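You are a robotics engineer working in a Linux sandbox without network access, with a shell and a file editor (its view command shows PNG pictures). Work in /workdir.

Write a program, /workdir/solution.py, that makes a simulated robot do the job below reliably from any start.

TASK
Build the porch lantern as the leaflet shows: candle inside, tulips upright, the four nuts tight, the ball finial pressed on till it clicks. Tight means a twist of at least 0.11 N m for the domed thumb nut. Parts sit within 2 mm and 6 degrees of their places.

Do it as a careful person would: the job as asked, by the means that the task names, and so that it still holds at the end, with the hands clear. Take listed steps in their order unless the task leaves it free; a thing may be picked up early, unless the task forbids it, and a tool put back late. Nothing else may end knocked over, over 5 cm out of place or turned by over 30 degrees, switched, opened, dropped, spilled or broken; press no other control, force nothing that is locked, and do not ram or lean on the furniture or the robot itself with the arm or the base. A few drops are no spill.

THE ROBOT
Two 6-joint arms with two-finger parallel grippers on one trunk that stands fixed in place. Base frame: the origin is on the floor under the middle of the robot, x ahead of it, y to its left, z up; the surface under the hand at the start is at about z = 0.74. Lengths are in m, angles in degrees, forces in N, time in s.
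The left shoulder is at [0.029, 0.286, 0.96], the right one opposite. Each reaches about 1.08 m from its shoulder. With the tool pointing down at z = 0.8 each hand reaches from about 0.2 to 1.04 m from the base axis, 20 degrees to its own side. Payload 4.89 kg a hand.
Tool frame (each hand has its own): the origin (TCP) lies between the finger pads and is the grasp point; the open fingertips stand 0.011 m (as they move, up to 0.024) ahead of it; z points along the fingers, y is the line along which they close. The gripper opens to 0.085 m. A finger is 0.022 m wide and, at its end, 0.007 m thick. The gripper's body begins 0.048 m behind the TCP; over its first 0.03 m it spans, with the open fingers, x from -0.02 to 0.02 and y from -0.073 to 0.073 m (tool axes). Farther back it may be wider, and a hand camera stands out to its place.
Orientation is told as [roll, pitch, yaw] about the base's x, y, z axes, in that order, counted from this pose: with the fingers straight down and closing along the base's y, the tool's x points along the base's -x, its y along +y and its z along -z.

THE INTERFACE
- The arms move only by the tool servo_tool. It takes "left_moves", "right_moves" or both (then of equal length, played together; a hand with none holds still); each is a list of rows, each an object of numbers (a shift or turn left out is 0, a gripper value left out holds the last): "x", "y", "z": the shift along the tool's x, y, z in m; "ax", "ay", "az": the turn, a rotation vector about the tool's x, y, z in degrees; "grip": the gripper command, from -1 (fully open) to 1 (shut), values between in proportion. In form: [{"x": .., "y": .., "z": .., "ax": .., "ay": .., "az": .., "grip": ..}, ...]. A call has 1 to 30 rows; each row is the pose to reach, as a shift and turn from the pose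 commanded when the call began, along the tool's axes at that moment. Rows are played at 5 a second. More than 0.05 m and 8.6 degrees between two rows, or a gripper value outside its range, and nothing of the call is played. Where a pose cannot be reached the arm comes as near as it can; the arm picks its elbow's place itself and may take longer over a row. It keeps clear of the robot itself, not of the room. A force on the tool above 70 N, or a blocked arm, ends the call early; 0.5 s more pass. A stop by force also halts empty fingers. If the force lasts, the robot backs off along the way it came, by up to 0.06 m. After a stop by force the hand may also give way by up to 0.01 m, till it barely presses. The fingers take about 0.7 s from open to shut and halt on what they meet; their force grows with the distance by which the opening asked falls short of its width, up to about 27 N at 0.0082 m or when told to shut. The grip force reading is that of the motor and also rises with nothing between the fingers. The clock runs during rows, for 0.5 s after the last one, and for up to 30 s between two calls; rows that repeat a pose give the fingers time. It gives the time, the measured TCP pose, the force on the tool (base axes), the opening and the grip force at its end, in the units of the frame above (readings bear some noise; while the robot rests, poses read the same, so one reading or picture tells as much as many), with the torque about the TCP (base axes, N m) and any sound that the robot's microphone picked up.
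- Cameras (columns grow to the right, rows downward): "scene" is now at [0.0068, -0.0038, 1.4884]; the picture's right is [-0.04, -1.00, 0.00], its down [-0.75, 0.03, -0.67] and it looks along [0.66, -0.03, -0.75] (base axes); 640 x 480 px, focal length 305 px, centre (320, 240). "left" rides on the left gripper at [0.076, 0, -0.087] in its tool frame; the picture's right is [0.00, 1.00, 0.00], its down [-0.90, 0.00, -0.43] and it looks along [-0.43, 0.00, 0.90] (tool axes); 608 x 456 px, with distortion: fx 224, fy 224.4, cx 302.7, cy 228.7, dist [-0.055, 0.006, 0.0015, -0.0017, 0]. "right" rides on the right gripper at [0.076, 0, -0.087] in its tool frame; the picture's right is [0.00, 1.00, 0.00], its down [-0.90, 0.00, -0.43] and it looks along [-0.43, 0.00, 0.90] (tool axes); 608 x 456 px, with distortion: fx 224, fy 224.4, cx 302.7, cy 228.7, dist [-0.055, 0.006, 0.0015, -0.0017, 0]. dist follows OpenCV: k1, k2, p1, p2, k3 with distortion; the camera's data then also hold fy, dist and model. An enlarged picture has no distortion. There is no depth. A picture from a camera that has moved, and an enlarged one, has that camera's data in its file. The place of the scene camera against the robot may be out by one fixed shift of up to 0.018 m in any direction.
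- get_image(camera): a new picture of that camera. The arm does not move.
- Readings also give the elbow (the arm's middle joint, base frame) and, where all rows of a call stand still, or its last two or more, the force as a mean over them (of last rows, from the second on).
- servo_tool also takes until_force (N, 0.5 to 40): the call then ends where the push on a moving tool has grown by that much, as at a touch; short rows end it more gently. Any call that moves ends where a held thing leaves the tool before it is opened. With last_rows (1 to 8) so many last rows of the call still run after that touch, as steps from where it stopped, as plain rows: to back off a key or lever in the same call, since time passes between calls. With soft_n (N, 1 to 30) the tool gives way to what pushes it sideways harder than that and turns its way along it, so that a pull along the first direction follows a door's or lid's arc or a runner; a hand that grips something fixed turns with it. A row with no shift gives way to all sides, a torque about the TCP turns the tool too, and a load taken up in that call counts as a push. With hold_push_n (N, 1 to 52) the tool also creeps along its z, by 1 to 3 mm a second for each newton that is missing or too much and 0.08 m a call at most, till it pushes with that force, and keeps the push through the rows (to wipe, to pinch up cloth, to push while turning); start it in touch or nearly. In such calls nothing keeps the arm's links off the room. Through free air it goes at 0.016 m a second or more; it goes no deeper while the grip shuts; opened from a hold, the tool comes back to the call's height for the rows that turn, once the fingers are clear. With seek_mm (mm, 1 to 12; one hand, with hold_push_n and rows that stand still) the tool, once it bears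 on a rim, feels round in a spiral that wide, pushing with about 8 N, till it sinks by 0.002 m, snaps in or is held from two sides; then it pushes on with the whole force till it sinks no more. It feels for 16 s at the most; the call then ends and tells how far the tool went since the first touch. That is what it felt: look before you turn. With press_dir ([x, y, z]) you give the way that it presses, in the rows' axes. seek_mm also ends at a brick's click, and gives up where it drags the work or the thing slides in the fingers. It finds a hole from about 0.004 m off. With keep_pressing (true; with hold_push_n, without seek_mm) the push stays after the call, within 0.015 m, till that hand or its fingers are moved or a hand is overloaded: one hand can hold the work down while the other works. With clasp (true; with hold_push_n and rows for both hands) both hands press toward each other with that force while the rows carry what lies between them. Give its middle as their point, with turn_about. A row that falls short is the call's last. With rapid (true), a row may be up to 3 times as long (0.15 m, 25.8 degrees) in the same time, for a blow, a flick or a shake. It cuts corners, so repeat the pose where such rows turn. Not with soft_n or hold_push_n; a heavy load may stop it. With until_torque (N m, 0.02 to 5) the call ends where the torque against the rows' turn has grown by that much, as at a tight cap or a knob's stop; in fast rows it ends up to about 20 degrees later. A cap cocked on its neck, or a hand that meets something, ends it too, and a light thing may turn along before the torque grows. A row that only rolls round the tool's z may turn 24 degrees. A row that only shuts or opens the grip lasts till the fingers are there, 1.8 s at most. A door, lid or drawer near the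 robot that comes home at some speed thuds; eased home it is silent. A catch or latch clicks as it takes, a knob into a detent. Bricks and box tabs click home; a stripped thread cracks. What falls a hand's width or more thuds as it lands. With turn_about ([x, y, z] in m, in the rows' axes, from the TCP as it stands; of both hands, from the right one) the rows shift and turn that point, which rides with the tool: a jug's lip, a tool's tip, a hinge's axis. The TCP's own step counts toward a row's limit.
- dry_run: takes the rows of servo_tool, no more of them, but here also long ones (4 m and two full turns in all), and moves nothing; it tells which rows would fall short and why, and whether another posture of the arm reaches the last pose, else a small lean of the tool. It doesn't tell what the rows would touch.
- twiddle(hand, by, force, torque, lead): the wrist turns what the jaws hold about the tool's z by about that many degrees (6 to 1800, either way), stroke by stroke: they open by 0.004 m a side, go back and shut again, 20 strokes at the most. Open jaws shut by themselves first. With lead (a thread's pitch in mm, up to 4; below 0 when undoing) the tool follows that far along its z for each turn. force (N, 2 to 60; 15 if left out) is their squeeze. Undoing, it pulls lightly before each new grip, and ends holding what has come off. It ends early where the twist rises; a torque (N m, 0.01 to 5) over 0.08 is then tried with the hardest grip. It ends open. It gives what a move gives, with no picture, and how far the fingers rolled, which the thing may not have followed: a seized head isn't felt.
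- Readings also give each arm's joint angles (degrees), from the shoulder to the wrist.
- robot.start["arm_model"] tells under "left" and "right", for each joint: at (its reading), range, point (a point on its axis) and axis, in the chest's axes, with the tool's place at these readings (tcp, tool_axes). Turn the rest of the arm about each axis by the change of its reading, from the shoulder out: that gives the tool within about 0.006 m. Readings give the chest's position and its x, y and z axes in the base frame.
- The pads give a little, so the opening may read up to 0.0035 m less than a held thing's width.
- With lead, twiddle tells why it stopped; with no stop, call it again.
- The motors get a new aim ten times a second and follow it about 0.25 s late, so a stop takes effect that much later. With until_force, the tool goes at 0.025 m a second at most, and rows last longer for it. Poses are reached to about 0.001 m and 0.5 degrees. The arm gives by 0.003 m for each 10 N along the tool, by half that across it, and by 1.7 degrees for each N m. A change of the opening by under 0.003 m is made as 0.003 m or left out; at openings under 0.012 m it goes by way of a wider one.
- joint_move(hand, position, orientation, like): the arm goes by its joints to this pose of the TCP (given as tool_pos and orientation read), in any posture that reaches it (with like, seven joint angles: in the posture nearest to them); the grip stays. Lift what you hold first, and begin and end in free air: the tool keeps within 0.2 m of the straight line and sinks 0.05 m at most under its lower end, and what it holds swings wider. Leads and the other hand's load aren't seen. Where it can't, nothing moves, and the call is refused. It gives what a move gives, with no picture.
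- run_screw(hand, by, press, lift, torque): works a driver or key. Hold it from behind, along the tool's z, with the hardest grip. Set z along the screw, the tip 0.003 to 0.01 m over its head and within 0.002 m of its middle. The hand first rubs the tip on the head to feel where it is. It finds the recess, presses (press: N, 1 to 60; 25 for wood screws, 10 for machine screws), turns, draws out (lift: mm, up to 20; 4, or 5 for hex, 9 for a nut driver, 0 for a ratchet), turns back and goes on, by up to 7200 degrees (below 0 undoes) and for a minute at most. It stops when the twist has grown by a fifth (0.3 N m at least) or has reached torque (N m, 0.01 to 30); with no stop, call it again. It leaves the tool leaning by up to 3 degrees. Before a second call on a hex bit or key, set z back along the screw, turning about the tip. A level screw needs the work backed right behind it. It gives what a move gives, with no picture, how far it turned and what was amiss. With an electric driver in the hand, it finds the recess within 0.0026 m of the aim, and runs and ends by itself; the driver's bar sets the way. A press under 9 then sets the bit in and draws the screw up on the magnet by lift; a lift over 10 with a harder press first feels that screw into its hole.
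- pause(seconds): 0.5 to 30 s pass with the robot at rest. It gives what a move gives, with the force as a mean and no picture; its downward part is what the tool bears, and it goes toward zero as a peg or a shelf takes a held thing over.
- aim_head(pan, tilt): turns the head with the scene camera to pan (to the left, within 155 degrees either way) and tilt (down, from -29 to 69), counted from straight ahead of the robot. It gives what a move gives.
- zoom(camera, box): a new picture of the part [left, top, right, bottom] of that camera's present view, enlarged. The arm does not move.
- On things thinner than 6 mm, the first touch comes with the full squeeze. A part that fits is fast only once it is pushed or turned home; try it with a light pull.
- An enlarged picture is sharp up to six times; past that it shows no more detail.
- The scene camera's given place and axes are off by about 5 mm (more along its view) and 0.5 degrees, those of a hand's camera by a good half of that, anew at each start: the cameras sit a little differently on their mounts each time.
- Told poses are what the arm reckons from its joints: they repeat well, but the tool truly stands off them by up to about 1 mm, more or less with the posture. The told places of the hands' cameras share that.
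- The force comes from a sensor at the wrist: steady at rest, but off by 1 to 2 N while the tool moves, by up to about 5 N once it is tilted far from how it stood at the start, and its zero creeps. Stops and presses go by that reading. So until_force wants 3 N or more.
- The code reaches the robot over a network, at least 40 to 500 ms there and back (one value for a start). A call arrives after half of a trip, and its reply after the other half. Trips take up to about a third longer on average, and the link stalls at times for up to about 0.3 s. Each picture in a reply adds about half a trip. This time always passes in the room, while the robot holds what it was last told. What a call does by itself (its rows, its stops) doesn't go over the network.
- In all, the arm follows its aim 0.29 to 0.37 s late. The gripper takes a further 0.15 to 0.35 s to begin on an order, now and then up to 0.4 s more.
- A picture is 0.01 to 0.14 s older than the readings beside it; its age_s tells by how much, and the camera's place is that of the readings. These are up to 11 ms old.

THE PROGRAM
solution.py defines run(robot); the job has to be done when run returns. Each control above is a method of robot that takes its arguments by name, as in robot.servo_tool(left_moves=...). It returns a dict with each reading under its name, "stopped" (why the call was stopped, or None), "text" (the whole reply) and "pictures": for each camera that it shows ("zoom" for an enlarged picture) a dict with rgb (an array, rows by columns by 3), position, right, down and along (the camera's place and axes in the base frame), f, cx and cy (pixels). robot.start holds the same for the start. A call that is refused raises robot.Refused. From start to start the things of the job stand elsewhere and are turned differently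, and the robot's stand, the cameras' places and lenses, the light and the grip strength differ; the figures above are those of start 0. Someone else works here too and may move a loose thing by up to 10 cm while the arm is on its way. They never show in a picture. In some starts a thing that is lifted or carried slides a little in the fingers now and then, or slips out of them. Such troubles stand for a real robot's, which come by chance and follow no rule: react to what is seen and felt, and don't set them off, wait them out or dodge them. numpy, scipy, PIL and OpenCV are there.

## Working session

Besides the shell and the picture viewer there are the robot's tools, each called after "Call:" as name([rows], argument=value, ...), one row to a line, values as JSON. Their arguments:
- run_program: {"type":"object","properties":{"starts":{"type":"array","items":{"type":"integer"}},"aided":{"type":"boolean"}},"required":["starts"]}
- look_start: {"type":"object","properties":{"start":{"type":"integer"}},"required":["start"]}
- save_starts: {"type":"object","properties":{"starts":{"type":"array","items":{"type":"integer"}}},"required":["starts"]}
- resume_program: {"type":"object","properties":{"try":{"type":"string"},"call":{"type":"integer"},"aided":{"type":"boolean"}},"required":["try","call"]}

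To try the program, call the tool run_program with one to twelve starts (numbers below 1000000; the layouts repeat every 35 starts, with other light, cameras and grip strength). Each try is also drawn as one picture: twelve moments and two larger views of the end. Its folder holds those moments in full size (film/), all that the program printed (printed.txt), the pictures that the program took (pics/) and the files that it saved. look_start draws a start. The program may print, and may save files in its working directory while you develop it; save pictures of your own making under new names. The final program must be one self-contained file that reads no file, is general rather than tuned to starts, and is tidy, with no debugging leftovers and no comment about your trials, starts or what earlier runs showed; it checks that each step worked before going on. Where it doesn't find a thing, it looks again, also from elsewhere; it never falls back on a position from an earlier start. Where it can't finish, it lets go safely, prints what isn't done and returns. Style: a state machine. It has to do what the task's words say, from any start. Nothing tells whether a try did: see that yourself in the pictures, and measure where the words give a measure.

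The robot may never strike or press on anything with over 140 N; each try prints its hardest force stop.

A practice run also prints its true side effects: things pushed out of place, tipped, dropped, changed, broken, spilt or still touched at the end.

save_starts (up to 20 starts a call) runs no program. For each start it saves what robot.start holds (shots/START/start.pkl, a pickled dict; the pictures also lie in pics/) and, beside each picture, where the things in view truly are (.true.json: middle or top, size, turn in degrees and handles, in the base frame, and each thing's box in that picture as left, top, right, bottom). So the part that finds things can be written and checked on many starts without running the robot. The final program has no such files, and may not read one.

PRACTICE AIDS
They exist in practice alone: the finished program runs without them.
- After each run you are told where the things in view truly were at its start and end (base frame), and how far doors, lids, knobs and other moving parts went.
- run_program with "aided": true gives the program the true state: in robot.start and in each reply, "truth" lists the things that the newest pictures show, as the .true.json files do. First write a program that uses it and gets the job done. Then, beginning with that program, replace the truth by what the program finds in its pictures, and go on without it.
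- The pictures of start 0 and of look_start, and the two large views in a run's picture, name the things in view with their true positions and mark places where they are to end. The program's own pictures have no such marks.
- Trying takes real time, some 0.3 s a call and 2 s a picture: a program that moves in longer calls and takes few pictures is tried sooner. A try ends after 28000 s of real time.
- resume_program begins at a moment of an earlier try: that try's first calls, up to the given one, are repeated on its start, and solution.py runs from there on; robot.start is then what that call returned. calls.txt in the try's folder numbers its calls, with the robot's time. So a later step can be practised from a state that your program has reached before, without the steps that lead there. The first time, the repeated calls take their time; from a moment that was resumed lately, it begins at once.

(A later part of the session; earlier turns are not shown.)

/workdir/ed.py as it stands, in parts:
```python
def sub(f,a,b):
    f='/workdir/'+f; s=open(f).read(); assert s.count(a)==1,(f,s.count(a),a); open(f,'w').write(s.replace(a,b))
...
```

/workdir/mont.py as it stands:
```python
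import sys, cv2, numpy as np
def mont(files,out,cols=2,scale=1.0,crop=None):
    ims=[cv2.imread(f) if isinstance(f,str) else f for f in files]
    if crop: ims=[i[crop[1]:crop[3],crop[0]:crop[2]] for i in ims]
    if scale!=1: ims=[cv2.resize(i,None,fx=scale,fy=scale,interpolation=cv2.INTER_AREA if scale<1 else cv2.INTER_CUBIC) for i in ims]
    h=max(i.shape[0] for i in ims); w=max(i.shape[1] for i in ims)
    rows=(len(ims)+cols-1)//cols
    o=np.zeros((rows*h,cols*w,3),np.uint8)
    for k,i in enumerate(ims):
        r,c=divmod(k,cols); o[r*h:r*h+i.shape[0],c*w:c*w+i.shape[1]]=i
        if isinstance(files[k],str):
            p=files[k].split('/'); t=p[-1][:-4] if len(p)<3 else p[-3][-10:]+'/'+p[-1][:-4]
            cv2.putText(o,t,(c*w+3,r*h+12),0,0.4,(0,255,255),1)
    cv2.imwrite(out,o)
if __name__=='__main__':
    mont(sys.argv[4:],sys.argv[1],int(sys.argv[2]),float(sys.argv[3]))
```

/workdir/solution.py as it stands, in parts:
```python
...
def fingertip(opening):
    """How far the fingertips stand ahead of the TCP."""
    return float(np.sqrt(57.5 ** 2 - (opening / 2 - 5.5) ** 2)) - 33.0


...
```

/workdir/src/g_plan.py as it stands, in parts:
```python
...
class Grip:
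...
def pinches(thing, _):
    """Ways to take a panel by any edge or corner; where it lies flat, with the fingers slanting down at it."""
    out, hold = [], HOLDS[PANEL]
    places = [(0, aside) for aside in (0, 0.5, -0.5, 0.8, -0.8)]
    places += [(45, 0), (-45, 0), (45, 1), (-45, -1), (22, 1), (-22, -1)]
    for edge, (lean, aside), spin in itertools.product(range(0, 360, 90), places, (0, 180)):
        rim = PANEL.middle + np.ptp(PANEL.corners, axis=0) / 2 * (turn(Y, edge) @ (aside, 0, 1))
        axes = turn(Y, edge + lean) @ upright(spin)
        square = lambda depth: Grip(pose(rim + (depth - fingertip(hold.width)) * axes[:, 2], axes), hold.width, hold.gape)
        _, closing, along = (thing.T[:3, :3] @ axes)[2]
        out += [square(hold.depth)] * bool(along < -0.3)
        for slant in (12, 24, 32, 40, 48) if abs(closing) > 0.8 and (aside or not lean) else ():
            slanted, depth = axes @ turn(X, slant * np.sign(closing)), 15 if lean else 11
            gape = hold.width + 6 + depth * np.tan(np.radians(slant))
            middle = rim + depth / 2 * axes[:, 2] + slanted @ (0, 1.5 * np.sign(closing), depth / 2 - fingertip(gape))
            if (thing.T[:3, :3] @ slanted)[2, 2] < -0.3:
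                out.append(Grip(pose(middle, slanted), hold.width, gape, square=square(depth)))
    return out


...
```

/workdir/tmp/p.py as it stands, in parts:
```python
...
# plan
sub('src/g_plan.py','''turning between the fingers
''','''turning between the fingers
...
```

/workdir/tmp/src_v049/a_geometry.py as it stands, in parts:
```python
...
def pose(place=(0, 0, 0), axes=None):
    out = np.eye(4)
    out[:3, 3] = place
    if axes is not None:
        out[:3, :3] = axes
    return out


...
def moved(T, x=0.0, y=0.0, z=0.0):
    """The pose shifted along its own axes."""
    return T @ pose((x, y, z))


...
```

```bash
cd /workdir && cat runs/050_start7/log.txt | cut -c1-150 | grep -v "verify" | sed -n '12,70p'; python3 tidy.py
```

```text
 [295 t=696 k97] put_back panel right
 [296 t=699 k97] leave panel right
 [296 t=699 k97] regrip panel right
  . measure panel [ 753.73 -140.84  748.8    -0.04   -0.01   89.45] 0.88 1.0 45
 [301 t=706 k98] lift panel right
  . held  [ 0.06 -0.05  0.    0.31  0.01  0.01] 0.58 1.0 45 0.58 0.61
 [303 t=708 k99] carry panel right
# carry: injected drop
  . 
 [307 t=719 k99] recover panel right
 [309 t=724 k99] choose panel 
 [309 t=724 k99] hunt panel 
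  . lantern [-0.81 -0.18  0.02 -0.01  0.    0.05] 0.65 0.74 565
  . tulip 0.92 0.31
  . tulip 0.31 0.92
  . tulip 0.49 0.4
  . tulip 0.76 0.37
  . found a panel [ 678.9 -172.1  768.6] tilt 90.07 merit 0.86
 [313 t=733 k103] choose panel 
 [313 t=733 k103] locate panel right
  . tulip 1.03 0.33
  . measure panel [ 679.25 -113.72  767.78   90.26    0.23   -0.38] 0.76 0.82 106
 [316 t=767 k104] approach panel right
  . plan stage [ -34.8    11.28  125.73 -148.      0.   -180.  ] [ 643.65 -239.26  778.64  121.74   -0.23  179.62] -86.06
  . tulip 0.66 0.38
  . tulip 0.91 0.34
  . measure panel [ 679.26 -113.72  767.61   90.08   -0.1    -0.45] 0.8 0.87 223
 [319 t=775 k105] grasp panel right
  . free [ 0.65  0.16 -0.01  0.08 -0.23 -0.09]
  . pinched 9.2 [1.9 1.1 2.1]
  . grasp 14.0 5.2 5.2 [3.1 1.8 0.1] [  0.29  56.99 -14.68   0.48   0.18   0.01]
 [324 t=787 k105] lift panel right
  . held  [ 0.01 -0.69  0.04 -0.36  0.15  0.06] 0.76 0.96 40 0.76 0.79
 [326 t=788 k106] set_down panel right
  . held  [-0.03 -0.57  0.03 -0.06  0.09  0.14] 0.89 0.86 39 0.89 0.91
  . down 2.79 [ 1.7 -0.5  0.3]
 [330 t=798 k107] leave panel right
 [330 t=798 k107] regrip panel right
  . measure panel [ 629.72 -276.61  748.8    -0.01   -0.      0.18] 0.94 0.9 54
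 [335 t=805 k108] lift panel right
  . held  [-0.09  0.08  0.06 -0.04 -0.13 -0.15] 0.86 0.89 53 0.86 0.91
 [337 t=807 k109] carry panel right
 [338 t=813 k109] align panel right
  . held  [ 0.02 -0.02  0.    0.07  0.02 -0.01] 0.91 0.99 58 0.91 0.92
  . lantern [ 0.62  0.72 -0.13 -0.    0.01 -0.21] 0.65 0.81 1213
  . align 1.03 0.28 47.3
 [341 t=816 k112] insert panel right
  . lower False 104.7 [ 2.  -1.6  0. ] [-0.29  0.1  -0.01]
  . lower False -0.4 [ 0.6 -1.   8.7] [-0.04  0.28  0.  ]
 [343 t=825 k112] release panel right
 [345 t=829 k112] check panel right
  . lantern [-0.26 -0.24 -0.18 -0.01  0.   -0.15] 0.65 0.81 671
  . fitted panel [-0.02 -0.86  0.18 -0.34  0.02  0.27] 0.98 1.0 58 0.98 0.96
# fitted a panel
 [346 t=829 k114] choose panel right
  . EXTRA get_image {'taken': ''}
undefined []
unused ['_', 'run', '__init__']
unused attrs set()
2711 lines; long: [1955]
```

View /workdir/runs/050_start7/film.png

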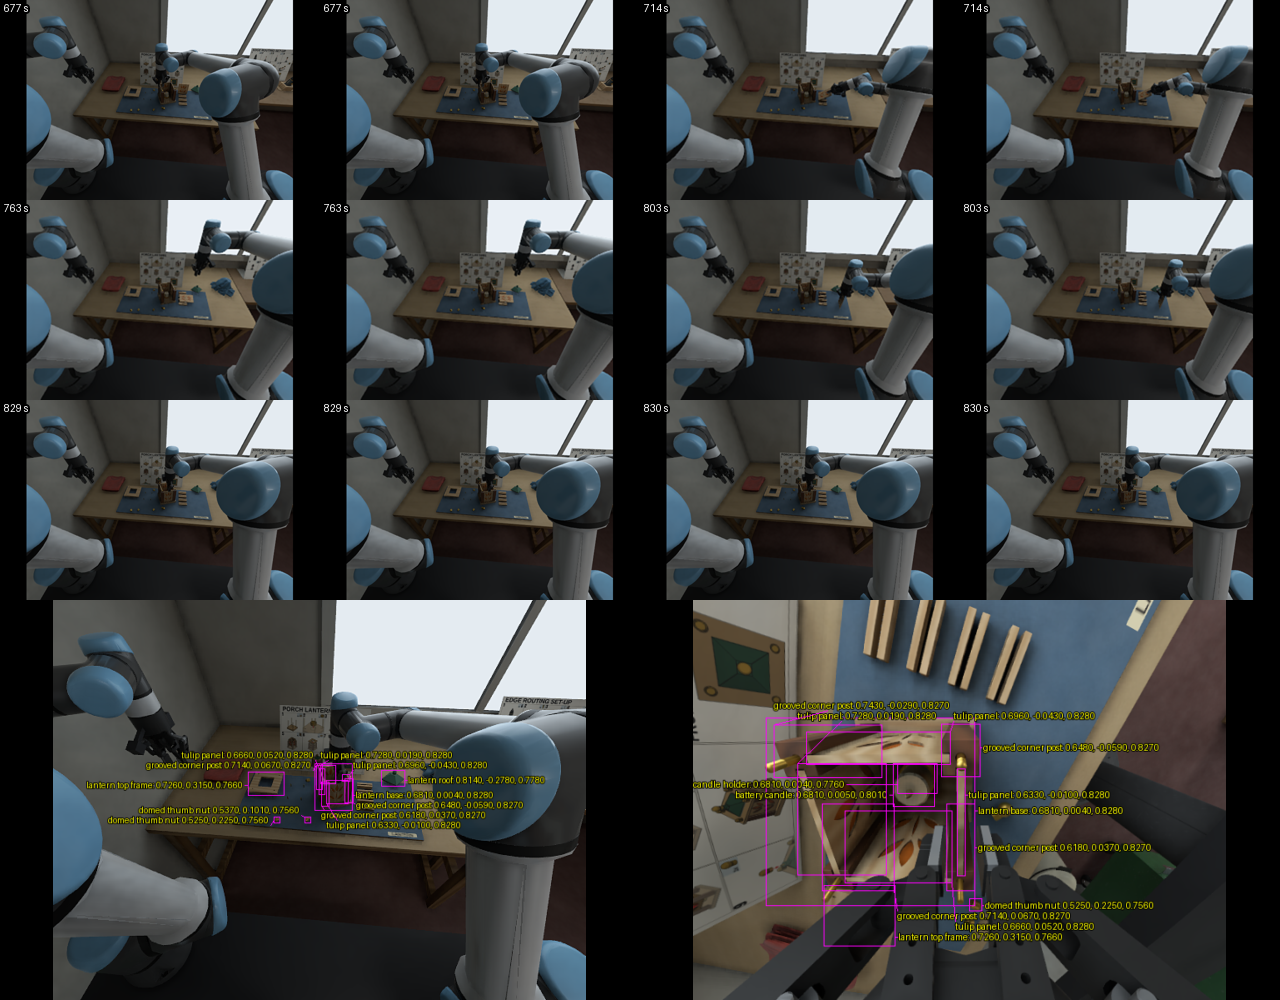

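```bash
cd /workdir && python3 - <<'E'
from ed import sub
sub('src/g_plan.py','''        square = lambda depth: Grip(pose(rim + (depth - fingertip(hold.width)) * axes[:, 2], axes), hold.width, hold.gape)
''','''        square = lambda depth: Grip(moved(pose(rim, axes), z=depth - fingertip(hold.width)), hold.width, hold.gape)
''')
E
grep -n -A4 "^def moved" src/a_geometry.py; python3 tidy.py && cp solution.py tmp/solution_v051.py && rm -rf tmp/src_v051 && cp -r src tmp/src_v051; cd dev && OMP_NUM_THREADS=1 timeout 200 python3 -u p1.py flat 1:1 2>&1 | tail -5
```

```text
35:def moved(T, x=0.0, y=0.0, z=0.0):
36-    """The pose shifted along its own axes."""
37-    return T @ pose((x, y, z))
38-
39-
undefined []
unused ['run', '__init__', '_']
unused attrs set()
2711 lines; long: []
flat 1 | 1 | base | [575.  30.   1.] | rows | 409 | grasps | 2 | 2s |  [162] leave panel right | # the lantern is built
```

Call:
run_program(starts=[187,189,190,191,192,195,196,200,202,203])

```text
start 187: the program ran to its end; ended at 1979 s after 607 calls; force stops 0; side effects: none; picture: runs/051_start187/film.png
truly, at the start (base frame, m): lantern base middle [0.47, 0.088, 0.828], turned -92.0 degrees; candle holder middle [0.443, -0.253, 0.758], turned -76.0 degrees; battery candle middle [0.477, -0.164, 0.78], turned -8.0 degrees; grooved corner post middle [0.542, 0.201, 0.809], turned -90.0 degrees; tulip panel middle [0.52, -0.08, 0.807], turned -90.0 degrees; grooved corner post middle [0.622, 0.201, 0.809], turned -90.0 degrees; tulip panel middle [0.565, -0.079, 0.807], turned -90.0 degrees; grooved corner post middle [0.542, 0.261, 0.809], turned 0.0 degrees; tulip panel middle [0.61, -0.079, 0.807], turned -90.0 degrees; grooved corner post middle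 [0.622, 0.261, 0.809], turned 0.0 degrees; tulip panel middle [0.654, -0.078, 0.807], turned -90.0 degrees; lantern top frame middle [0.616, 0.376, 0.766], turned -90.0 degrees; lantern roof middle [0.628, -0.259, 0.78], turned 2.0 degrees; domed thumb nut middle [0.454, 0.381, 0.756], turned -44.0 degrees; domed thumb nut middle [0.502, 0.199, 0.756], turned -64.0 degrees; domed thumb nut middle [0.579, 0.175, 0.756], turned 2.0 degrees
truly, at the end (base frame, m): lantern base middle [0.47, 0.09, 0.828], turned -93.0 degrees; grooved corner post middle [0.523, 0.137, 0.827], turned 176.0 degrees; tulip panel middle [0.52, 0.087, 0.828], turned -93.0 degrees; grooved corner post middle [0.422, 0.142, 0.827], turned -93.0 degrees; tulip panel middle [0.473, 0.14, 0.828], turned 177.0 degrees; grooved corner post middle [0.518, 0.037, 0.827], turned 87.0 degrees; tulip panel middle [0.468, 0.04, 0.828], turned 177.0 degrees; grooved corner post middle [0.418, 0.042, 0.827], turned -3.0 degrees; tulip panel middle [0.42, 0.092, 0.828], turned -92.0 degrees; lantern top frame middle [0.47, 0.09, 0.892], turned -93.0 degrees; lantern roof middle [0.47, 0.09, 0.92], turned -3.0 degrees; domed thumb nut middle [0.517, 0.037, 0.907], turned -61.0 degrees; domed thumb nut middle [0.523, 0.137, 0.907], turned 34.0 degrees; domed thumb nut middle [0.418, 0.042, 0.907], turned -95.0 degrees; domed thumb nut middle [0.423, 0.142, 0.907], turned 176.0 degrees; ball finial middle [0.47, 0.09, 0.958], turned -42.0 degrees
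locate: the nut is not where it was
fitted a holder
fitted a candle
fitted a post
fitted a post
fitted a post
fitted a post
fitted a panel
fitted a panel
fitted a panel
fitted a panel
fitted a frame
the nut stands 0.16 N m
fitted a nut
the nut stands 0.16 N m
fitted a nut
the nut stands 0.18 N m
fitted a nut
the nut stands 0.17 N m
fitted a nut
fitted a roof
fitted a finial
the lantern is built

start 189: the program ran to its end; ended at 2173 s after 633 calls; force stops 0; side effects: none; picture: runs/051_start189/film.png
truly, at the start (base frame, m): lantern base middle [0.427, -0.018, 0.828], turned -100.0 degrees; candle holder middle [0.501, -0.364, 0.758], turned 162.0 degrees; battery candle middle [0.563, -0.266, 0.78], turned 10.0 degrees; grooved corner post middle [0.488, 0.112, 0.809], turned -89.0 degrees; tulip panel middle [0.467, -0.168, 0.807], turned -89.0 degrees; grooved corner post middle [0.568, 0.113, 0.809], turned -89.0 degrees; tulip panel middle [0.512, -0.168, 0.807], turned -89.0 degrees; grooved corner post middle [0.487, 0.172, 0.809], turned 1.0 degrees; tulip panel middle [0.557, -0.167, 0.807], turned -89.0 degrees; grooved corner post middle [0.567, 0.173, 0.809], turned 1.0 degrees; tulip panel middle [0.602, -0.166, 0.807], turned -89.0 degrees; lantern top frame middle [0.56, 0.288, 0.766], turned -89.0 degrees; lantern roof middle [0.389, -0.323, 0.78], turned -126.0 degrees; domed thumb nut middle [0.335, 0.152, 0.756], turned -120.0 degrees; domed thumb nut middle [0.463, 0.286, 0.756], turned -44.0 degrees; domed thumb nut middle [0.653, 0.254, 0.748], turned -148.0 degrees
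truly, at the end (base frame, m): lantern base middle [0.425, -0.016, 0.828], turned -102.0 degrees; candle holder middle [0.425, -0.016, 0.776], turned 180.0 degrees; battery candle middle [0.424, -0.016, 0.801], turned 74.0 degrees; grooved corner post middle [0.484, 0.023, 0.827], turned 167.0 degrees; tulip panel middle [0.473, -0.027, 0.828], turned -102.0 degrees; grooved corner post middle [0.386, 0.043, 0.827], turned -102.0 degrees; tulip panel middle [0.435, 0.033, 0.828], turned 168.0 degrees; grooved corner post middle [0.463, -0.075, 0.827], turned 78.0 degrees; tulip panel middle [0.414, -0.064, 0.828], turned 168.0 degrees; grooved corner post middle [0.366, -0.054, 0.827], turned -12.0 degrees; tulip panel middle [0.376, -0.006, 0.828], turned -102.0 degrees; lantern top frame middle [0.425, -0.016, 0.892], turned -102.0 degrees; lantern roof middle [0.425, -0.015, 0.92], turned -102.0 degrees; domed thumb nut middle [0.387, 0.044, 0.907], turned -44.0 degrees; domed thumb nut middle [0.484, 0.023, 0.907], turned -27.0 degrees; domed thumb nut middle [0.366, -0.054, 0.907], turned -41.0 degrees
fitted a holder
fitted a candle
fitted a post
fitted a post
fitted a post
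fitted a post
fitted a panel
fitted a panel
fitted a panel
fitted a panel
fitted a frame
the nut stands 0.17 N m
fitted a nut
the nut stands 0.18 N m
fitted a nut
the nut stands 0.21 N m
fitted a nut
the nut stands 0.21 N m
fitted a nut
fitted a roof
fitted a finial
the lantern is built

start 190: the program ran to its end; ended at 2020 s after 636 calls; force stops 0; side effects: none; picture: runs/051_start190/film.png
truly, at the start (base frame, m): lantern base middle [0.509, 0.084, 0.828], turned -81.0 degrees; candle holder middle [0.408, -0.187, 0.758], turned -69.0 degrees; battery candle middle [0.366, -0.103, 0.78], turned -135.0 degrees; grooved corner post middle [0.495, 0.23, 0.809], turned -90.0 degrees; tulip panel middle [0.47, -0.05, 0.807], turned -90.0 degrees; grooved corner post middle [0.575, 0.23, 0.809], turned -90.0 degrees; tulip panel middle [0.515, -0.05, 0.807], turned -90.0 degrees; grooved corner post middle [0.495, 0.29, 0.809], turned 0.0 degrees; tulip panel middle [0.56, -0.05, 0.807], turned -90.0 degrees; grooved corner post middle [0.575, 0.29, 0.809], turned 0.0 degrees; tulip panel middle [0.605, -0.05, 0.807], turned -90.0 degrees; lantern top frame middle [0.57, 0.405, 0.766], turned -90.0 degrees; lantern roof middle [0.661, -0.245, 0.779], turned 179.0 degrees; domed thumb nut middle [0.642, 0.249, 0.756], turned -70.0 degrees; domed thumb nut middle [0.577, 0.184, 0.756], turned -82.0 degrees; domed thumb nut middle [0.666, 0.313, 0.747], turned -5.0 degrees
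truly, at the end (base frame, m): lantern base middle [0.51, 0.083, 0.828], turned -80.0 degrees; candle holder middle [0.509, 0.083, 0.776], turned -59.0 degrees; grooved corner post middle [0.551, 0.141, 0.827], turned -170.0 degrees; tulip panel middle [0.56, 0.092, 0.828], turned -80.0 degrees; grooved corner post middle [0.452, 0.124, 0.827], turned -79.0 degrees; tulip panel middle [0.519, 0.034, 0.828], turned -170.0 degrees; grooved corner post middle [0.568, 0.043, 0.827], turned 100.0 degrees; tulip panel middle [0.502, 0.133, 0.828], turned -170.0 degrees; grooved corner post middle [0.47, 0.025, 0.827], turned 10.0 degrees; tulip panel middle [0.461, 0.074, 0.828], turned -80.0 degrees; lantern top frame middle [0.51, 0.083, 0.892], turned -80.0 degrees; lantern roof middle [0.51, 0.083, 0.92], turned -170.0 degrees; domed thumb nut middle [0.469, 0.025, 0.907], turned -82.0 degrees; domed thumb nut middle [0.551, 0.141, 0.907], turned -56.0 degrees; domed thumb nut middle [0.452, 0.124, 0.907], turned -147.0 degrees; domed thumb nut middle [0.568, 0.042, 0.907], turned -56.0 degrees
approach: the holder is not where it was
fitted a holder
fitted a candle
fitted a post
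fitted a post
fitted a post
fitted a post
fitted a panel
fitted a panel
fitted a panel
fitted a panel
fitted a frame
the nut stands 0.25 N m
fitted a nut
the nut stands 0.23 N m
fitted a nut
the nut stands 0.21 N m
fitted a nut
the nut stands 0.21 N m
fitted a nut
fitted a roof
fitted a finial
the lantern is built

start 191: the program ran to its end; ended at 2129 s after 662 calls; force stops 0; side effects: none; picture: runs/051_start191/film.png
truly, at the start (base frame, m): lantern base middle [0.452, 0.073, 0.828], turned 148.0 degrees; candle holder middle [0.43, -0.316, 0.755], turned -112.0 degrees; battery candle middle [0.278, -0.214, 0.78], turned -10.0 degrees; grooved corner post middle [0.384, 0.192, 0.809], turned -88.0 degrees; tulip panel middle [0.369, -0.089, 0.807], turned -88.0 degrees; grooved corner post middle [0.464, 0.195, 0.809], turned -88.0 degrees; tulip panel middle [0.414, -0.087, 0.807], turned -88.0 degrees; grooved corner post middle [0.382, 0.252, 0.809], turned 2.0 degrees; tulip panel middle [0.459, -0.086, 0.807], turned -88.0 degrees; grooved corner post middle [0.462, 0.255, 0.809], turned 2.0 degrees; tulip panel middle [0.504, -0.084, 0.807], turned -88.0 degrees; lantern top frame middle [0.453, 0.37, 0.766], turned -88.0 degrees; lantern roof middle [0.511, -0.284, 0.78], turned 91.0 degrees; domed thumb nut middle [0.314, -0.151, 0.756], turned -94.0 degrees; domed thumb nut middle [0.521, 0.235, 0.756], turned 22.0 degrees; domed thumb nut middle [0.329, 0.254, 0.756], turned -157.0 degrees
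truly, at the end (base frame, m): lantern base middle [0.448, 0.076, 0.828], turned 146.0 degrees; candle holder middle [0.448, 0.076, 0.776], turned -64.0 degrees; battery candle middle [0.448, 0.076, 0.801], turned 16.0 degrees; grooved corner post middle [0.518, 0.089, 0.827], turned 146.0 degrees; tulip panel middle [0.49, 0.048, 0.828], turned -125.0 degrees; grooved corner post middle [0.435, 0.146, 0.827], turned -124.0 degrees; tulip panel middle [0.477, 0.117, 0.828], turned 146.0 degrees; grooved corner post middle [0.462, 0.007, 0.827], turned 56.0 degrees; tulip panel middle [0.42, 0.035, 0.828], turned 146.0 degrees; grooved corner post middle [0.379, 0.063, 0.827], turned -34.0 degrees; tulip panel middle [0.407, 0.105, 0.828], turned -124.0 degrees; lantern top frame middle [0.448, 0.077, 0.892], turned -124.0 degrees; lantern roof middle [0.448, 0.076, 0.92], turned 146.0 degrees; domed thumb nut middle [0.462, 0.007, 0.907], turned -10.0 degrees; domed thumb nut middle [0.379, 0.062, 0.907], turned -11.0 degrees; domed thumb nut middle [0.435, 0.145, 0.907], turned -52.0 degrees
carry: the right arm stopped in row 5 (right hand): the held thing left the tool; the commanded pose is now the measured one
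fitted a holder
fitted a candle
fitted a post
fitted a post
fitted a post
fitted a post
fitted a panel
fitted a panel
fitted a panel
fitted a panel
fitted a frame
the nut stands 0.21 N m
fitted a nut
the nut stands 0.22 N m
fitted a nut
set_down: the left arm stopped in row 14 (left hand): the held thing left the tool; the commanded pose is now the measured one
the nut stands 0.18 N m
fitted a nut
the nut stands 0.22 N m
fitted a nut
fitted a roof
fitted a finial
the lantern is built

start 192: the program ran to its end; ended at 2070 s after 596 calls; force stops 0; side effects: none; picture: runs/051_start192/film.png
truly, at the start (base frame, m): lantern base middle [0.635, -0.029, 0.828], turned -90.0 degrees; candle holder middle [0.579, -0.391, 0.758], turned 93.0 degrees; battery candle middle [0.45, 0.004, 0.78], turned 19.0 degrees; grooved corner post middle [0.594, 0.09, 0.809], turned -90.0 degrees; tulip panel middle [0.571, -0.19, 0.807], turned -90.0 degrees; grooved corner post middle [0.674, 0.091, 0.809], turned -90.0 degrees; tulip panel middle [0.616, -0.189, 0.807], turned -90.0 degrees; grooved corner post middle [0.594, 0.15, 0.809], turned 0.0 degrees; tulip panel middle [0.661, -0.189, 0.807], turned -90.0 degrees; grooved corner post middle [0.674, 0.151, 0.809], turned 0.0 degrees; tulip panel middle [0.706, -0.189, 0.807], turned -90.0 degrees; lantern top frame middle [0.668, 0.266, 0.766], turned -90.0 degrees; lantern roof middle [0.695, -0.391, 0.78], turned 27.0 degrees; domed thumb nut middle [0.512, 0.129, 0.756], turned -43.0 degrees; domed thumb nut middle [0.444, -0.08, 0.756], turned -83.0 degrees; domed thumb nut middle [0.553, 0.234, 0.756], turned -169.0 degrees
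truly, at the end (base frame, m): lantern base middle [0.633, -0.031, 0.828], turned -90.0 degrees; candle holder middle [0.633, -0.031, 0.776], turned 122.0 degrees; battery candle middle [0.633, -0.032, 0.801], turned 34.0 degrees; grooved corner post middle [0.683, 0.019, 0.827], turned -180.0 degrees; tulip panel middle [0.683, -0.031, 0.828], turned -90.0 degrees; grooved corner post middle [0.584, 0.019, 0.827], turned -90.0 degrees; tulip panel middle [0.634, -0.08, 0.828], turned -180.0 degrees; grooved corner post middle [0.683, -0.081, 0.827], turned 90.0 degrees; tulip panel middle [0.634, 0.019, 0.828], turned 180.0 degrees; grooved corner post middle [0.583, -0.081, 0.827], turned 0.0 degrees; tulip panel middle [0.584, -0.03, 0.828], turned -90.0 degrees; lantern top frame middle [0.633, -0.03, 0.892], turned -90.0 degrees; lantern roof middle [0.634, -0.03, 0.92], turned 90.0 degrees; domed thumb nut middle [0.683, -0.081, 0.907], turned -59.0 degrees; domed thumb nut middle [0.583, 0.019, 0.907], turned 104.0 degrees; domed thumb nut middle [0.583, -0.081, 0.907], turned -31.0 degrees
fitted a holder
fitted a candle
fitted a post
fitted a post
fitted a post
fitted a post
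fitted a panel
fitted a panel
fitted a panel
fitted a panel
fitted a frame
the nut stands 0.19 N m
fitted a nut
the nut stands 0.15 N m
fitted a nut
the nut stands 0.17 N m
fitted a nut
the nut stands 0.17 N m
fitted a nut
fitted a roof
fitted a finial
the lantern is built

start 195: the program ran to its end; ended at 2145 s after 595 calls; force stops 0; side effects: none; picture: runs/051_start195/film.png
truly, at the start (base frame, m): lantern base middle [0.677, 0.007, 0.828], turned -90.0 degrees; candle holder middle [0.598, -0.361, 0.758], turned 21.0 degrees; battery candle middle [0.533, 0.116, 0.78], turned 87.0 degrees; grooved corner post middle [0.638, 0.127, 0.809], turned -90.0 degrees; tulip panel middle [0.611, -0.153, 0.807], turned -90.0 degrees; grooved corner post middle [0.718, 0.127, 0.809], turned -90.0 degrees; tulip panel middle [0.656, -0.153, 0.807], turned -90.0 degrees; grooved corner post middle [0.638, 0.187, 0.809], turned 0.0 degrees; tulip panel middle [0.701, -0.153, 0.807], turned -90.0 degrees; grooved corner post middle [0.718, 0.187, 0.809], turned 0.0 degrees; tulip panel middle [0.746, -0.153, 0.807], turned -90.0 degrees; lantern top frame middle [0.714, 0.302, 0.766], turned -90.0 degrees; lantern roof middle [0.724, -0.331, 0.78], turned -139.0 degrees; domed thumb nut middle [0.788, 0.083, 0.756], turned -14.0 degrees; domed thumb nut middle [0.506, -0.023, 0.756], turned 10.0 degrees; domed thumb nut middle [0.509, 0.243, 0.756], turned -126.0 degrees
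truly, at the end (base frame, m): lantern base middle [0.674, 0.008, 0.828], turned -90.0 degrees; battery candle middle [0.675, 0.008, 0.801], turned 87.0 degrees; grooved corner post middle [0.725, 0.058, 0.827], turned 180.0 degrees; tulip panel middle [0.724, 0.009, 0.828], turned -90.0 degrees; grooved corner post middle [0.624, -0.042, 0.827], turned 0.0 degrees; tulip panel middle [0.674, 0.059, 0.828], turned 180.0 degrees; grooved corner post middle [0.724, -0.042, 0.827], turned 90.0 degrees; tulip panel middle [0.674, -0.041, 0.828], turned -180.0 degrees; grooved corner post middle [0.624, 0.059, 0.827], turned -90.0 degrees; tulip panel middle [0.624, 0.009, 0.828], turned -90.0 degrees; lantern top frame middle [0.674, 0.009, 0.892], turned -90.0 degrees; lantern roof middle [0.674, 0.009, 0.92], turned -90.0 degrees; domed thumb nut middle [0.724, -0.042, 0.907], turned 114.0 degrees; domed thumb nut middle [0.624, -0.041, 0.907], turned 27.0 degrees; domed thumb nut middle [0.725, 0.058, 0.907], turned 1.0 degrees; domed thumb nut middle [0.625, 0.059, 0.907], turned -66.0 degrees
fitted a holder
fitted a candle
fitted a post
fitted a post
fitted a post
fitted a post
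fitted a panel
fitted a panel
fitted a panel
fitted a panel
fitted a frame
the nut stands 0.24 N m
fitted a nut
the nut stands 0.15 N m
fitted a nut
the nut stands 0.21 N m
fitted a nut
the nut stands 0.21 N m
fitted a nut
fitted a roof
fitted a finial
the lantern is built

start 196: the program ran to its end; ended at 2096 s after 625 calls; force stops 0; side effects: none; picture: runs/051_start196/film.png
truly, at the start (base frame, m): lantern base middle [0.634, -0.063, 0.828], turned 88.0 degrees; candle holder middle [0.476, -0.401, 0.758], turned -159.0 degrees; battery candle middle [0.41, -0.241, 0.78], turned 180.0 degrees; grooved corner post middle [0.544, 0.072, 0.809], turned -90.0 degrees; tulip panel middle [0.517, -0.208, 0.807], turned -90.0 degrees; grooved corner post middle [0.624, 0.072, 0.809], turned -90.0 degrees; tulip panel middle [0.562, -0.208, 0.807], turned -90.0 degrees; grooved corner post middle [0.544, 0.132, 0.809], turned 0.0 degrees; tulip panel middle [0.607, -0.208, 0.807], turned -90.0 degrees; grooved corner post middle [0.624, 0.132, 0.809], turned 0.0 degrees; tulip panel middle [0.651, -0.209, 0.807], turned -90.0 degrees; lantern top frame middle [0.62, 0.247, 0.766], turned -90.0 degrees; lantern roof middle [0.668, -0.377, 0.78], turned 64.0 degrees; domed thumb nut middle [0.513, 0.285, 0.756], turned 20.0 degrees; domed thumb nut middle [0.667, 0.052, 0.756], turned 63.0 degrees; domed thumb nut middle [0.378, -0.128, 0.747], turned -170.0 degrees
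truly, at the end (base frame, m): lantern base middle [0.63, -0.065, 0.828], turned 86.0 degrees; candle holder middle [0.63, -0.065, 0.776], turned -133.0 degrees; battery candle middle [0.63, -0.066, 0.801], turned -169.0 degrees; grooved corner post middle [0.684, -0.019, 0.827], turned 175.0 degrees; tulip panel middle [0.68, -0.069, 0.828], turned -94.0 degrees; grooved corner post middle [0.584, -0.012, 0.827], turned -94.0 degrees; tulip panel middle [0.634, -0.015, 0.828], turned 176.0 degrees; grooved corner post middle [0.676, -0.119, 0.827], turned 85.0 degrees; tulip panel middle [0.626, -0.115, 0.828], turned 176.0 degrees; grooved corner post middle [0.577, -0.112, 0.827], turned -5.0 degrees; tulip panel middle [0.581, -0.062, 0.828], turned -94.0 degrees; lantern top frame middle [0.629, -0.066, 0.892], turned -94.0 degrees; lantern roof middle [0.63, -0.065, 0.92], turned 86.0 degrees; domed thumb nut middle [0.684, -0.019, 0.907], turned -76.0 degrees; domed thumb nut middle [0.584, -0.012, 0.907], turned -4.0 degrees; domed thumb nut middle [0.576, -0.111, 0.907], turned -37.0 degrees
fitted a holder
fitted a candle
fitted a post
fitted a post
fitted a post
fitted a post
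fitted a panel
fitted a panel
fitted a panel
fitted a panel
fitted a frame
the nut stands 0.16 N m
fitted a nut
carry: the left arm stopped in row 6 (left hand): the held thing left the tool; the commanded pose is now the measured one
the nut stands 0.22 N m
fitted a nut
the nut stands 0.18 N m
fitted a nut
the nut stands 0.20 N m
fitted a nut
fitted a roof
fitted a finial
the lantern is built

start 200: the program ran to its end; ended at 2129 s after 656 calls; force stops 0; side effects: none; picture: runs/051_start200/film.png
truly, at the start (base frame, m): lantern base middle [0.476, 0.094, 0.828], turned -80.0 degrees; candle holder middle [0.335, -0.213, 0.758], turned -176.0 degrees; battery candle middle [0.471, -0.136, 0.78], turned 157.0 degrees; grooved corner post middle [0.445, 0.23, 0.809], turned -90.0 degrees; tulip panel middle [0.42, -0.05, 0.807], turned -90.0 degrees; grooved corner post middle [0.525, 0.23, 0.809], turned -90.0 degrees; tulip panel middle [0.465, -0.05, 0.807], turned -90.0 degrees; grooved corner post middle [0.445, 0.29, 0.809], turned 0.0 degrees; tulip panel middle [0.51, -0.05, 0.807], turned -90.0 degrees; grooved corner post middle [0.525, 0.29, 0.809], turned 0.0 degrees; tulip panel middle [0.555, -0.05, 0.807], turned -90.0 degrees; lantern top frame middle [0.52, 0.405, 0.766], turned -90.0 degrees; lantern roof middle [0.566, -0.185, 0.78], turned 150.0 degrees; domed thumb nut middle [0.276, 0.084, 0.747], turned 113.0 degrees; domed thumb nut middle [0.568, 0.254, 0.756], turned -10.0 degrees; domed thumb nut middle [0.273, 0.369, 0.747], turned 174.0 degrees
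truly, at the end (base frame, m): lantern base middle [0.475, 0.096, 0.828], turned -81.0 degrees; battery candle middle [0.475, 0.096, 0.801], turned 106.0 degrees; grooved corner post middle [0.517, 0.153, 0.827], turned -171.0 degrees; tulip panel middle [0.525, 0.103, 0.828], turned -81.0 degrees; grooved corner post middle [0.418, 0.138, 0.827], turned -80.0 degrees; tulip panel middle [0.483, 0.047, 0.828], turned -171.0 degrees; grooved corner post middle [0.533, 0.054, 0.827], turned 99.0 degrees; tulip panel middle [0.468, 0.146, 0.828], turned -171.0 degrees; grooved corner post middle [0.433, 0.039, 0.827], turned 8.0 degrees; tulip panel middle [0.426, 0.088, 0.828], turned -81.0 degrees; lantern top frame middle [0.476, 0.097, 0.892], turned -81.0 degrees; lantern roof middle [0.475, 0.096, 0.92], turned -171.0 degrees; domed thumb nut middle [0.517, 0.153, 0.907], turned -20.0 degrees; domed thumb nut middle [0.532, 0.054, 0.907], turned 26.0 degrees; domed thumb nut middle [0.418, 0.138, 0.907], turned -169.0 degrees; domed thumb nut middle [0.433, 0.039, 0.907], turned -33.0 degrees
fitted a holder
fitted a candle
fitted a post
fitted a post
fitted a post
fitted a post
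fitted a panel
fitted a panel
fitted a panel
fitted a panel
fitted a frame
approach: the nut is not where it was
the nut stands 0.17 N m
fitted a nut
the nut stands 0.16 N m
fitted a nut
the nut stands 0.18 N m
fitted a nut
the nut stands 0.18 N m
fitted a nut
fitted a roof
fitted a finial
the lantern is built

start 202: the program ran to its end; ended at 2272 s after 669 calls; force stops 0; side effects: none; picture: runs/051_start202/film.png
truly, at the start (base frame, m): lantern base middle [0.519, 0.105, 0.828], turned -157.0 degrees; candle holder middle [0.389, -0.18, 0.758], turned 123.0 degrees; battery candle middle [0.315, -0.065, 0.78], turned -81.0 degrees; grooved corner post middle [0.453, 0.238, 0.809], turned -90.0 degrees; tulip panel middle [0.428, -0.042, 0.807], turned -90.0 degrees; grooved corner post middle [0.533, 0.238, 0.809], turned -90.0 degrees; tulip panel middle [0.473, -0.042, 0.807], turned -90.0 degrees; grooved corner post middle [0.453, 0.298, 0.809], turned 0.0 degrees; tulip panel middle [0.518, -0.042, 0.807], turned -90.0 degrees; grooved corner post middle [0.533, 0.298, 0.809], turned 0.0 degrees; tulip panel middle [0.563, -0.042, 0.807], turned -90.0 degrees; lantern top frame middle [0.528, 0.413, 0.766], turned -90.0 degrees; lantern roof middle [0.616, -0.243, 0.779], turned -24.0 degrees; domed thumb nut middle [0.421, 0.236, 0.756], turned -94.0 degrees; domed thumb nut middle [0.414, 0.386, 0.756], turned -54.0 degrees; domed thumb nut middle [0.332, 0.171, 0.756], turned 129.0 degrees
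truly, at the end (base frame, m): lantern base middle [0.515, 0.105, 0.828], turned -159.0 degrees; candle holder middle [0.515, 0.104, 0.776], turned 143.0 degrees; battery candle middle [0.515, 0.104, 0.801], turned -75.0 degrees; grooved corner post middle [0.545, 0.169, 0.827], turned -158.0 degrees; tulip panel middle [0.562, 0.123, 0.828], turned -69.0 degrees; grooved corner post middle [0.451, 0.134, 0.827], turned -69.0 degrees; tulip panel middle [0.534, 0.058, 0.828], turned -159.0 degrees; grooved corner post middle [0.58, 0.075, 0.827], turned 111.0 degrees; tulip panel middle [0.498, 0.151, 0.828], turned -159.0 degrees; grooved corner post middle [0.487, 0.041, 0.827], turned 20.0 degrees; tulip panel middle [0.469, 0.087, 0.828], turned -69.0 degrees; lantern top frame middle [0.515, 0.104, 0.892], turned -69.0 degrees; lantern roof middle [0.516, 0.105, 0.92], turned 21.0 degrees; domed thumb nut middle [0.487, 0.04, 0.907], turned 20.0 degrees; domed thumb nut middle [0.544, 0.169, 0.907], turned -37.0 degrees; domed thumb nut middle [0.58, 0.076, 0.907], turned 42.0 degrees
fitted a holder
fitted a candle
fitted a post
fitted a post
fitted a post
fitted a post
fitted a panel
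fitted a panel
fitted a panel
fitted a panel
fitted a frame
set_down: the left arm stopped in row 10 (left hand): the held thing left the tool; the commanded pose is now the measured one
the nut stands 0.15 N m
fitted a nut
approach: the nut is not where it was
the nut stands 0.18 N m
fitted a nut
the nut stands 0.17 N m
fitted a nut
the nut stands 0.18 N m
fitted a nut
fitted a roof
fitted a finial
the lantern is built

start 203: the program ran to its end; ended at 2200 s after 589 calls; force stops 0; side effects: none; picture: runs/051_start203/film.png
truly, at the start (base frame, m): lantern base middle [0.539, 0.076, 0.828], turned -90.0 degrees; candle holder middle [0.419, -0.225, 0.758], turned 54.0 degrees; battery candle middle [0.365, -0.141, 0.78], turned 17.0 degrees; grooved corner post middle [0.499, 0.196, 0.809], turned -90.0 degrees; tulip panel middle [0.474, -0.084, 0.807], turned -90.0 degrees; grooved corner post middle [0.579, 0.196, 0.809], turned -90.0 degrees; tulip panel middle [0.519, -0.084, 0.807], turned -90.0 degrees; grooved corner post middle [0.499, 0.256, 0.809], turned 0.0 degrees; tulip panel middle [0.564, -0.084, 0.807], turned -90.0 degrees; grooved corner post middle [0.579, 0.256, 0.809], turned 0.0 degrees; tulip panel middle [0.609, -0.084, 0.807], turned -90.0 degrees; lantern top frame middle [0.574, 0.371, 0.766], turned -90.0 degrees; lantern roof middle [0.576, -0.278, 0.78], turned 93.0 degrees; domed thumb nut middle [0.373, 0.163, 0.756], turned 64.0 degrees; domed thumb nut middle [0.36, 0.1, 0.756], turned -89.0 degrees; domed thumb nut middle [0.359, 0.01, 0.756], turned -144.0 degrees
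truly, at the end (base frame, m): lantern base middle [0.54, 0.076, 0.828], turned -91.0 degrees; battery candle middle [0.541, 0.076, 0.801], turned 1.0 degrees; grooved corner post middle [0.591, 0.125, 0.827], turned 179.0 degrees; tulip panel middle [0.591, 0.075, 0.828], turned -91.0 degrees; grooved corner post middle [0.489, 0.027, 0.827], turned -1.0 degrees; tulip panel middle [0.542, 0.126, 0.828], turned 179.0 degrees; grooved corner post middle [0.59, 0.025, 0.827], turned 89.0 degrees; tulip panel middle [0.54, 0.026, 0.828], turned 179.0 degrees; grooved corner post middle [0.491, 0.127, 0.827], turned -92.0 degrees; tulip panel middle [0.49, 0.077, 0.828], turned -91.0 degrees; lantern top frame middle [0.541, 0.076, 0.892], turned -91.0 degrees; lantern roof middle [0.541, 0.076, 0.92], turned 89.0 degrees; domed thumb nut middle [0.49, 0.027, 0.907], turned -3.0 degrees; domed thumb nut middle [0.59, 0.026, 0.907], turned -48.0 degrees; domed thumb nut middle [0.491, 0.127, 0.907], turned 103.0 degrees; domed thumb nut middle [0.591, 0.125, 0.907], turned 150.0 degrees
fitted a holder
fitted a candle
fitted a post
fitted a post
fitted a post
fitted a post
fitted a panel
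fitted a panel
fitted a panel
fitted a panel
fitted a frame
the nut stands 0.18 N m
fitted a nut
approach: the nut is not where it was
the nut stands 0.18 N m
fitted a nut
the nut stands 0.16 N m
fitted a nut
the nut stands 0.17 N m
fitted a nut
fitted a roof
fitted a finial
the lantern is built
```

```bash
cd /workdir; ls runs/051_start189 runs/051_start189/film; ls runs/051_start189/pics | tail -6; python3 mont.py tmp/m51.png 5 0.5 $(for d in runs/051_start*; do ls $d/pics/*.png | sort -V | tail -1; done)
```

```text
runs/051_start189:
calls.txt
film
film.png
pics
printed.txt
solution.py

runs/051_start189/film:
00_0s.png
01_42s.png
02_108s.png
03_197s.png
04_279s.png
05_394s.png
06_621s.png
07_916s.png
08_1152s.png
09_1409s.png
10_1871s.png
11_2173s.png
683_zoom.json
683_zoom.png
684_zoom.json
684_zoom.png
690_zoom.json
690_zoom.png
```

View /workdir/tmp/m51.png

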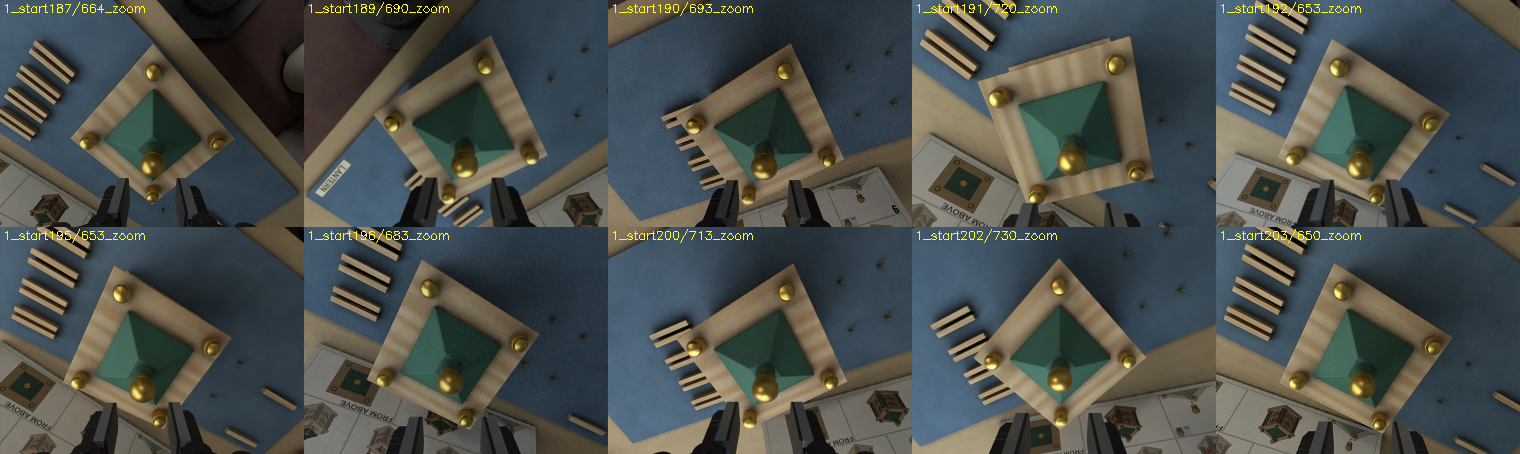

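```bash
cd /workdir && python3 - <<'E'
import glob,cv2,numpy as np,json
out=[]
for d in sorted(glob.glob('runs/051_start*')):
    f=sorted(glob.glob(d+'/film/*.png'))[-1]; im=cv2.imread(f)
    hsv=cv2.cvtColor(im,cv2.COLOR_BGR2HSV)
    m=((hsv[...,0]>65)&(hsv[...,0]<95)&(hsv[...,1]>70)&(hsv[...,2]>30)).astype(np.uint8); m[:150]=0; m[330:]=0; m[:,:200]=0; m[:,440:]=0
    n,l,st,c=cv2.connectedComponentsWithStats(m); k=1+np.argmax(st[1:,4]); x,y=map(int,c[k])
    cr=im[y-35:y+75,x-50:x+50]; cr=cv2.resize(cr,None,fx=3,fy=3,interpolation=cv2.INTER_CUBIC)
    cr=np.clip(255*(cr/255.)**0.65,0,255).astype(np.uint8)
    cv2.putText(cr,d[-3:],(4,16),0,0.6,(0,255,255),1); out.append(cr)
cv2.imwrite('tmp/m51b.png',np.vstack([np.hstack(out[:5]),np.hstack(out[5:])]))
E
```

```text
(no output)
```

View /workdir/tmp/m51b.png

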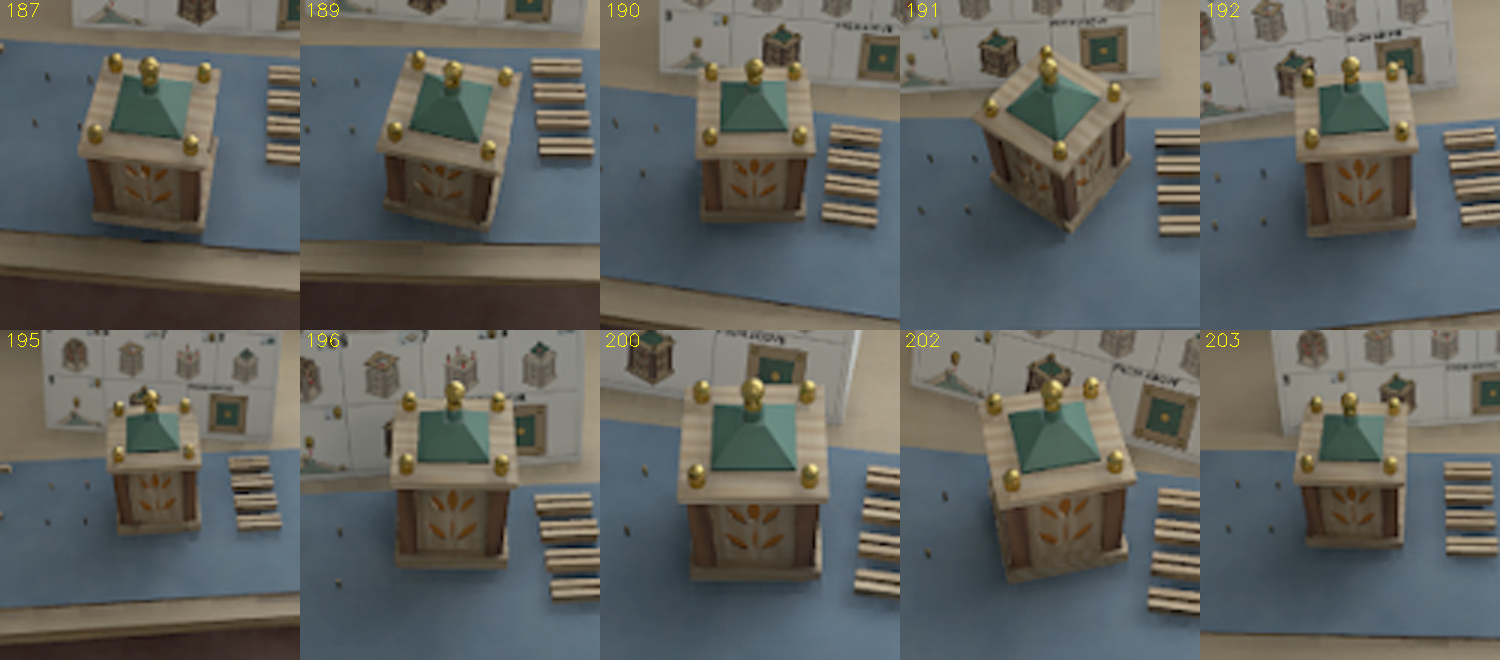

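```bash
cd /workdir && cmp solution.py runs/051_start189/solution.py && echo same; sed -n 1,22p solution.py; grep -n -i "truth\|traceback\|open(\|pickle\|debug\|note(\|keep(\|todo\|trial\|earlier\|start [0-9]" solution.py; grep -n "print(" solution.py; grep -c "#" solution.py; for d in runs/051_start*; do echo $d $(tail -16 $d/calls.txt | awk '{printf "%s ", substr($4,1,2)}'); done
```

```text
same
"""Builds the porch lantern. Lengths are in mm and angles in degrees, except at the robot's interface."""

import itertools
import math
from dataclasses import dataclass
from functools import cached_property, lru_cache

import cv2
import numpy as np
from scipy.spatial import ConvexHull
from scipy.spatial.transform import Rotation


# ---------------------------------------------------------------- geometry (mm, degrees)

X, Y, Z = np.eye(3)


def turn(axis, angle=1.0):
    """Rotation matrix for a turn about an axis, by the angle times the axis' length."""
    return cv2.Rodrigues(np.radians(np.asarray(axis, float) * angle))[0]

1539:                print(f"the {thing.shape.name} is gone from its place")
2236:            print(f"{state.__name__}: {trouble}")
2513:        print(f"the nut stands {felt:.2f} N m")
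2604:        print(f"fitted a {shape.name}")
2704:        print("not done: " + ", ".join(undone) if undone else "the lantern is built")
56
runs/051_start187 se se se se zo se zo zo se se se se se se zo se
runs/051_start189 se se se se zo se zo zo se se se se se zo se se
runs/051_start190 se se se se se zo se zo zo se se se se se zo se
runs/051_start191 zo se se se se se zo se se se se se se se zo se
runs/051_start192 se se se se se zo se zo zo se se se se se zo se
runs/051_start195 se se se se se zo se zo zo se se se se se zo se
runs/051_start196 se se se se se se zo se se se se se se se zo se
runs/051_start200 se se se zo se se zo zo se se se se se zo se se
runs/051_start202 se se se se zo se se se se se se se se zo se se
runs/051_start203 se se se se se zo se se se se se se se zo se se
```

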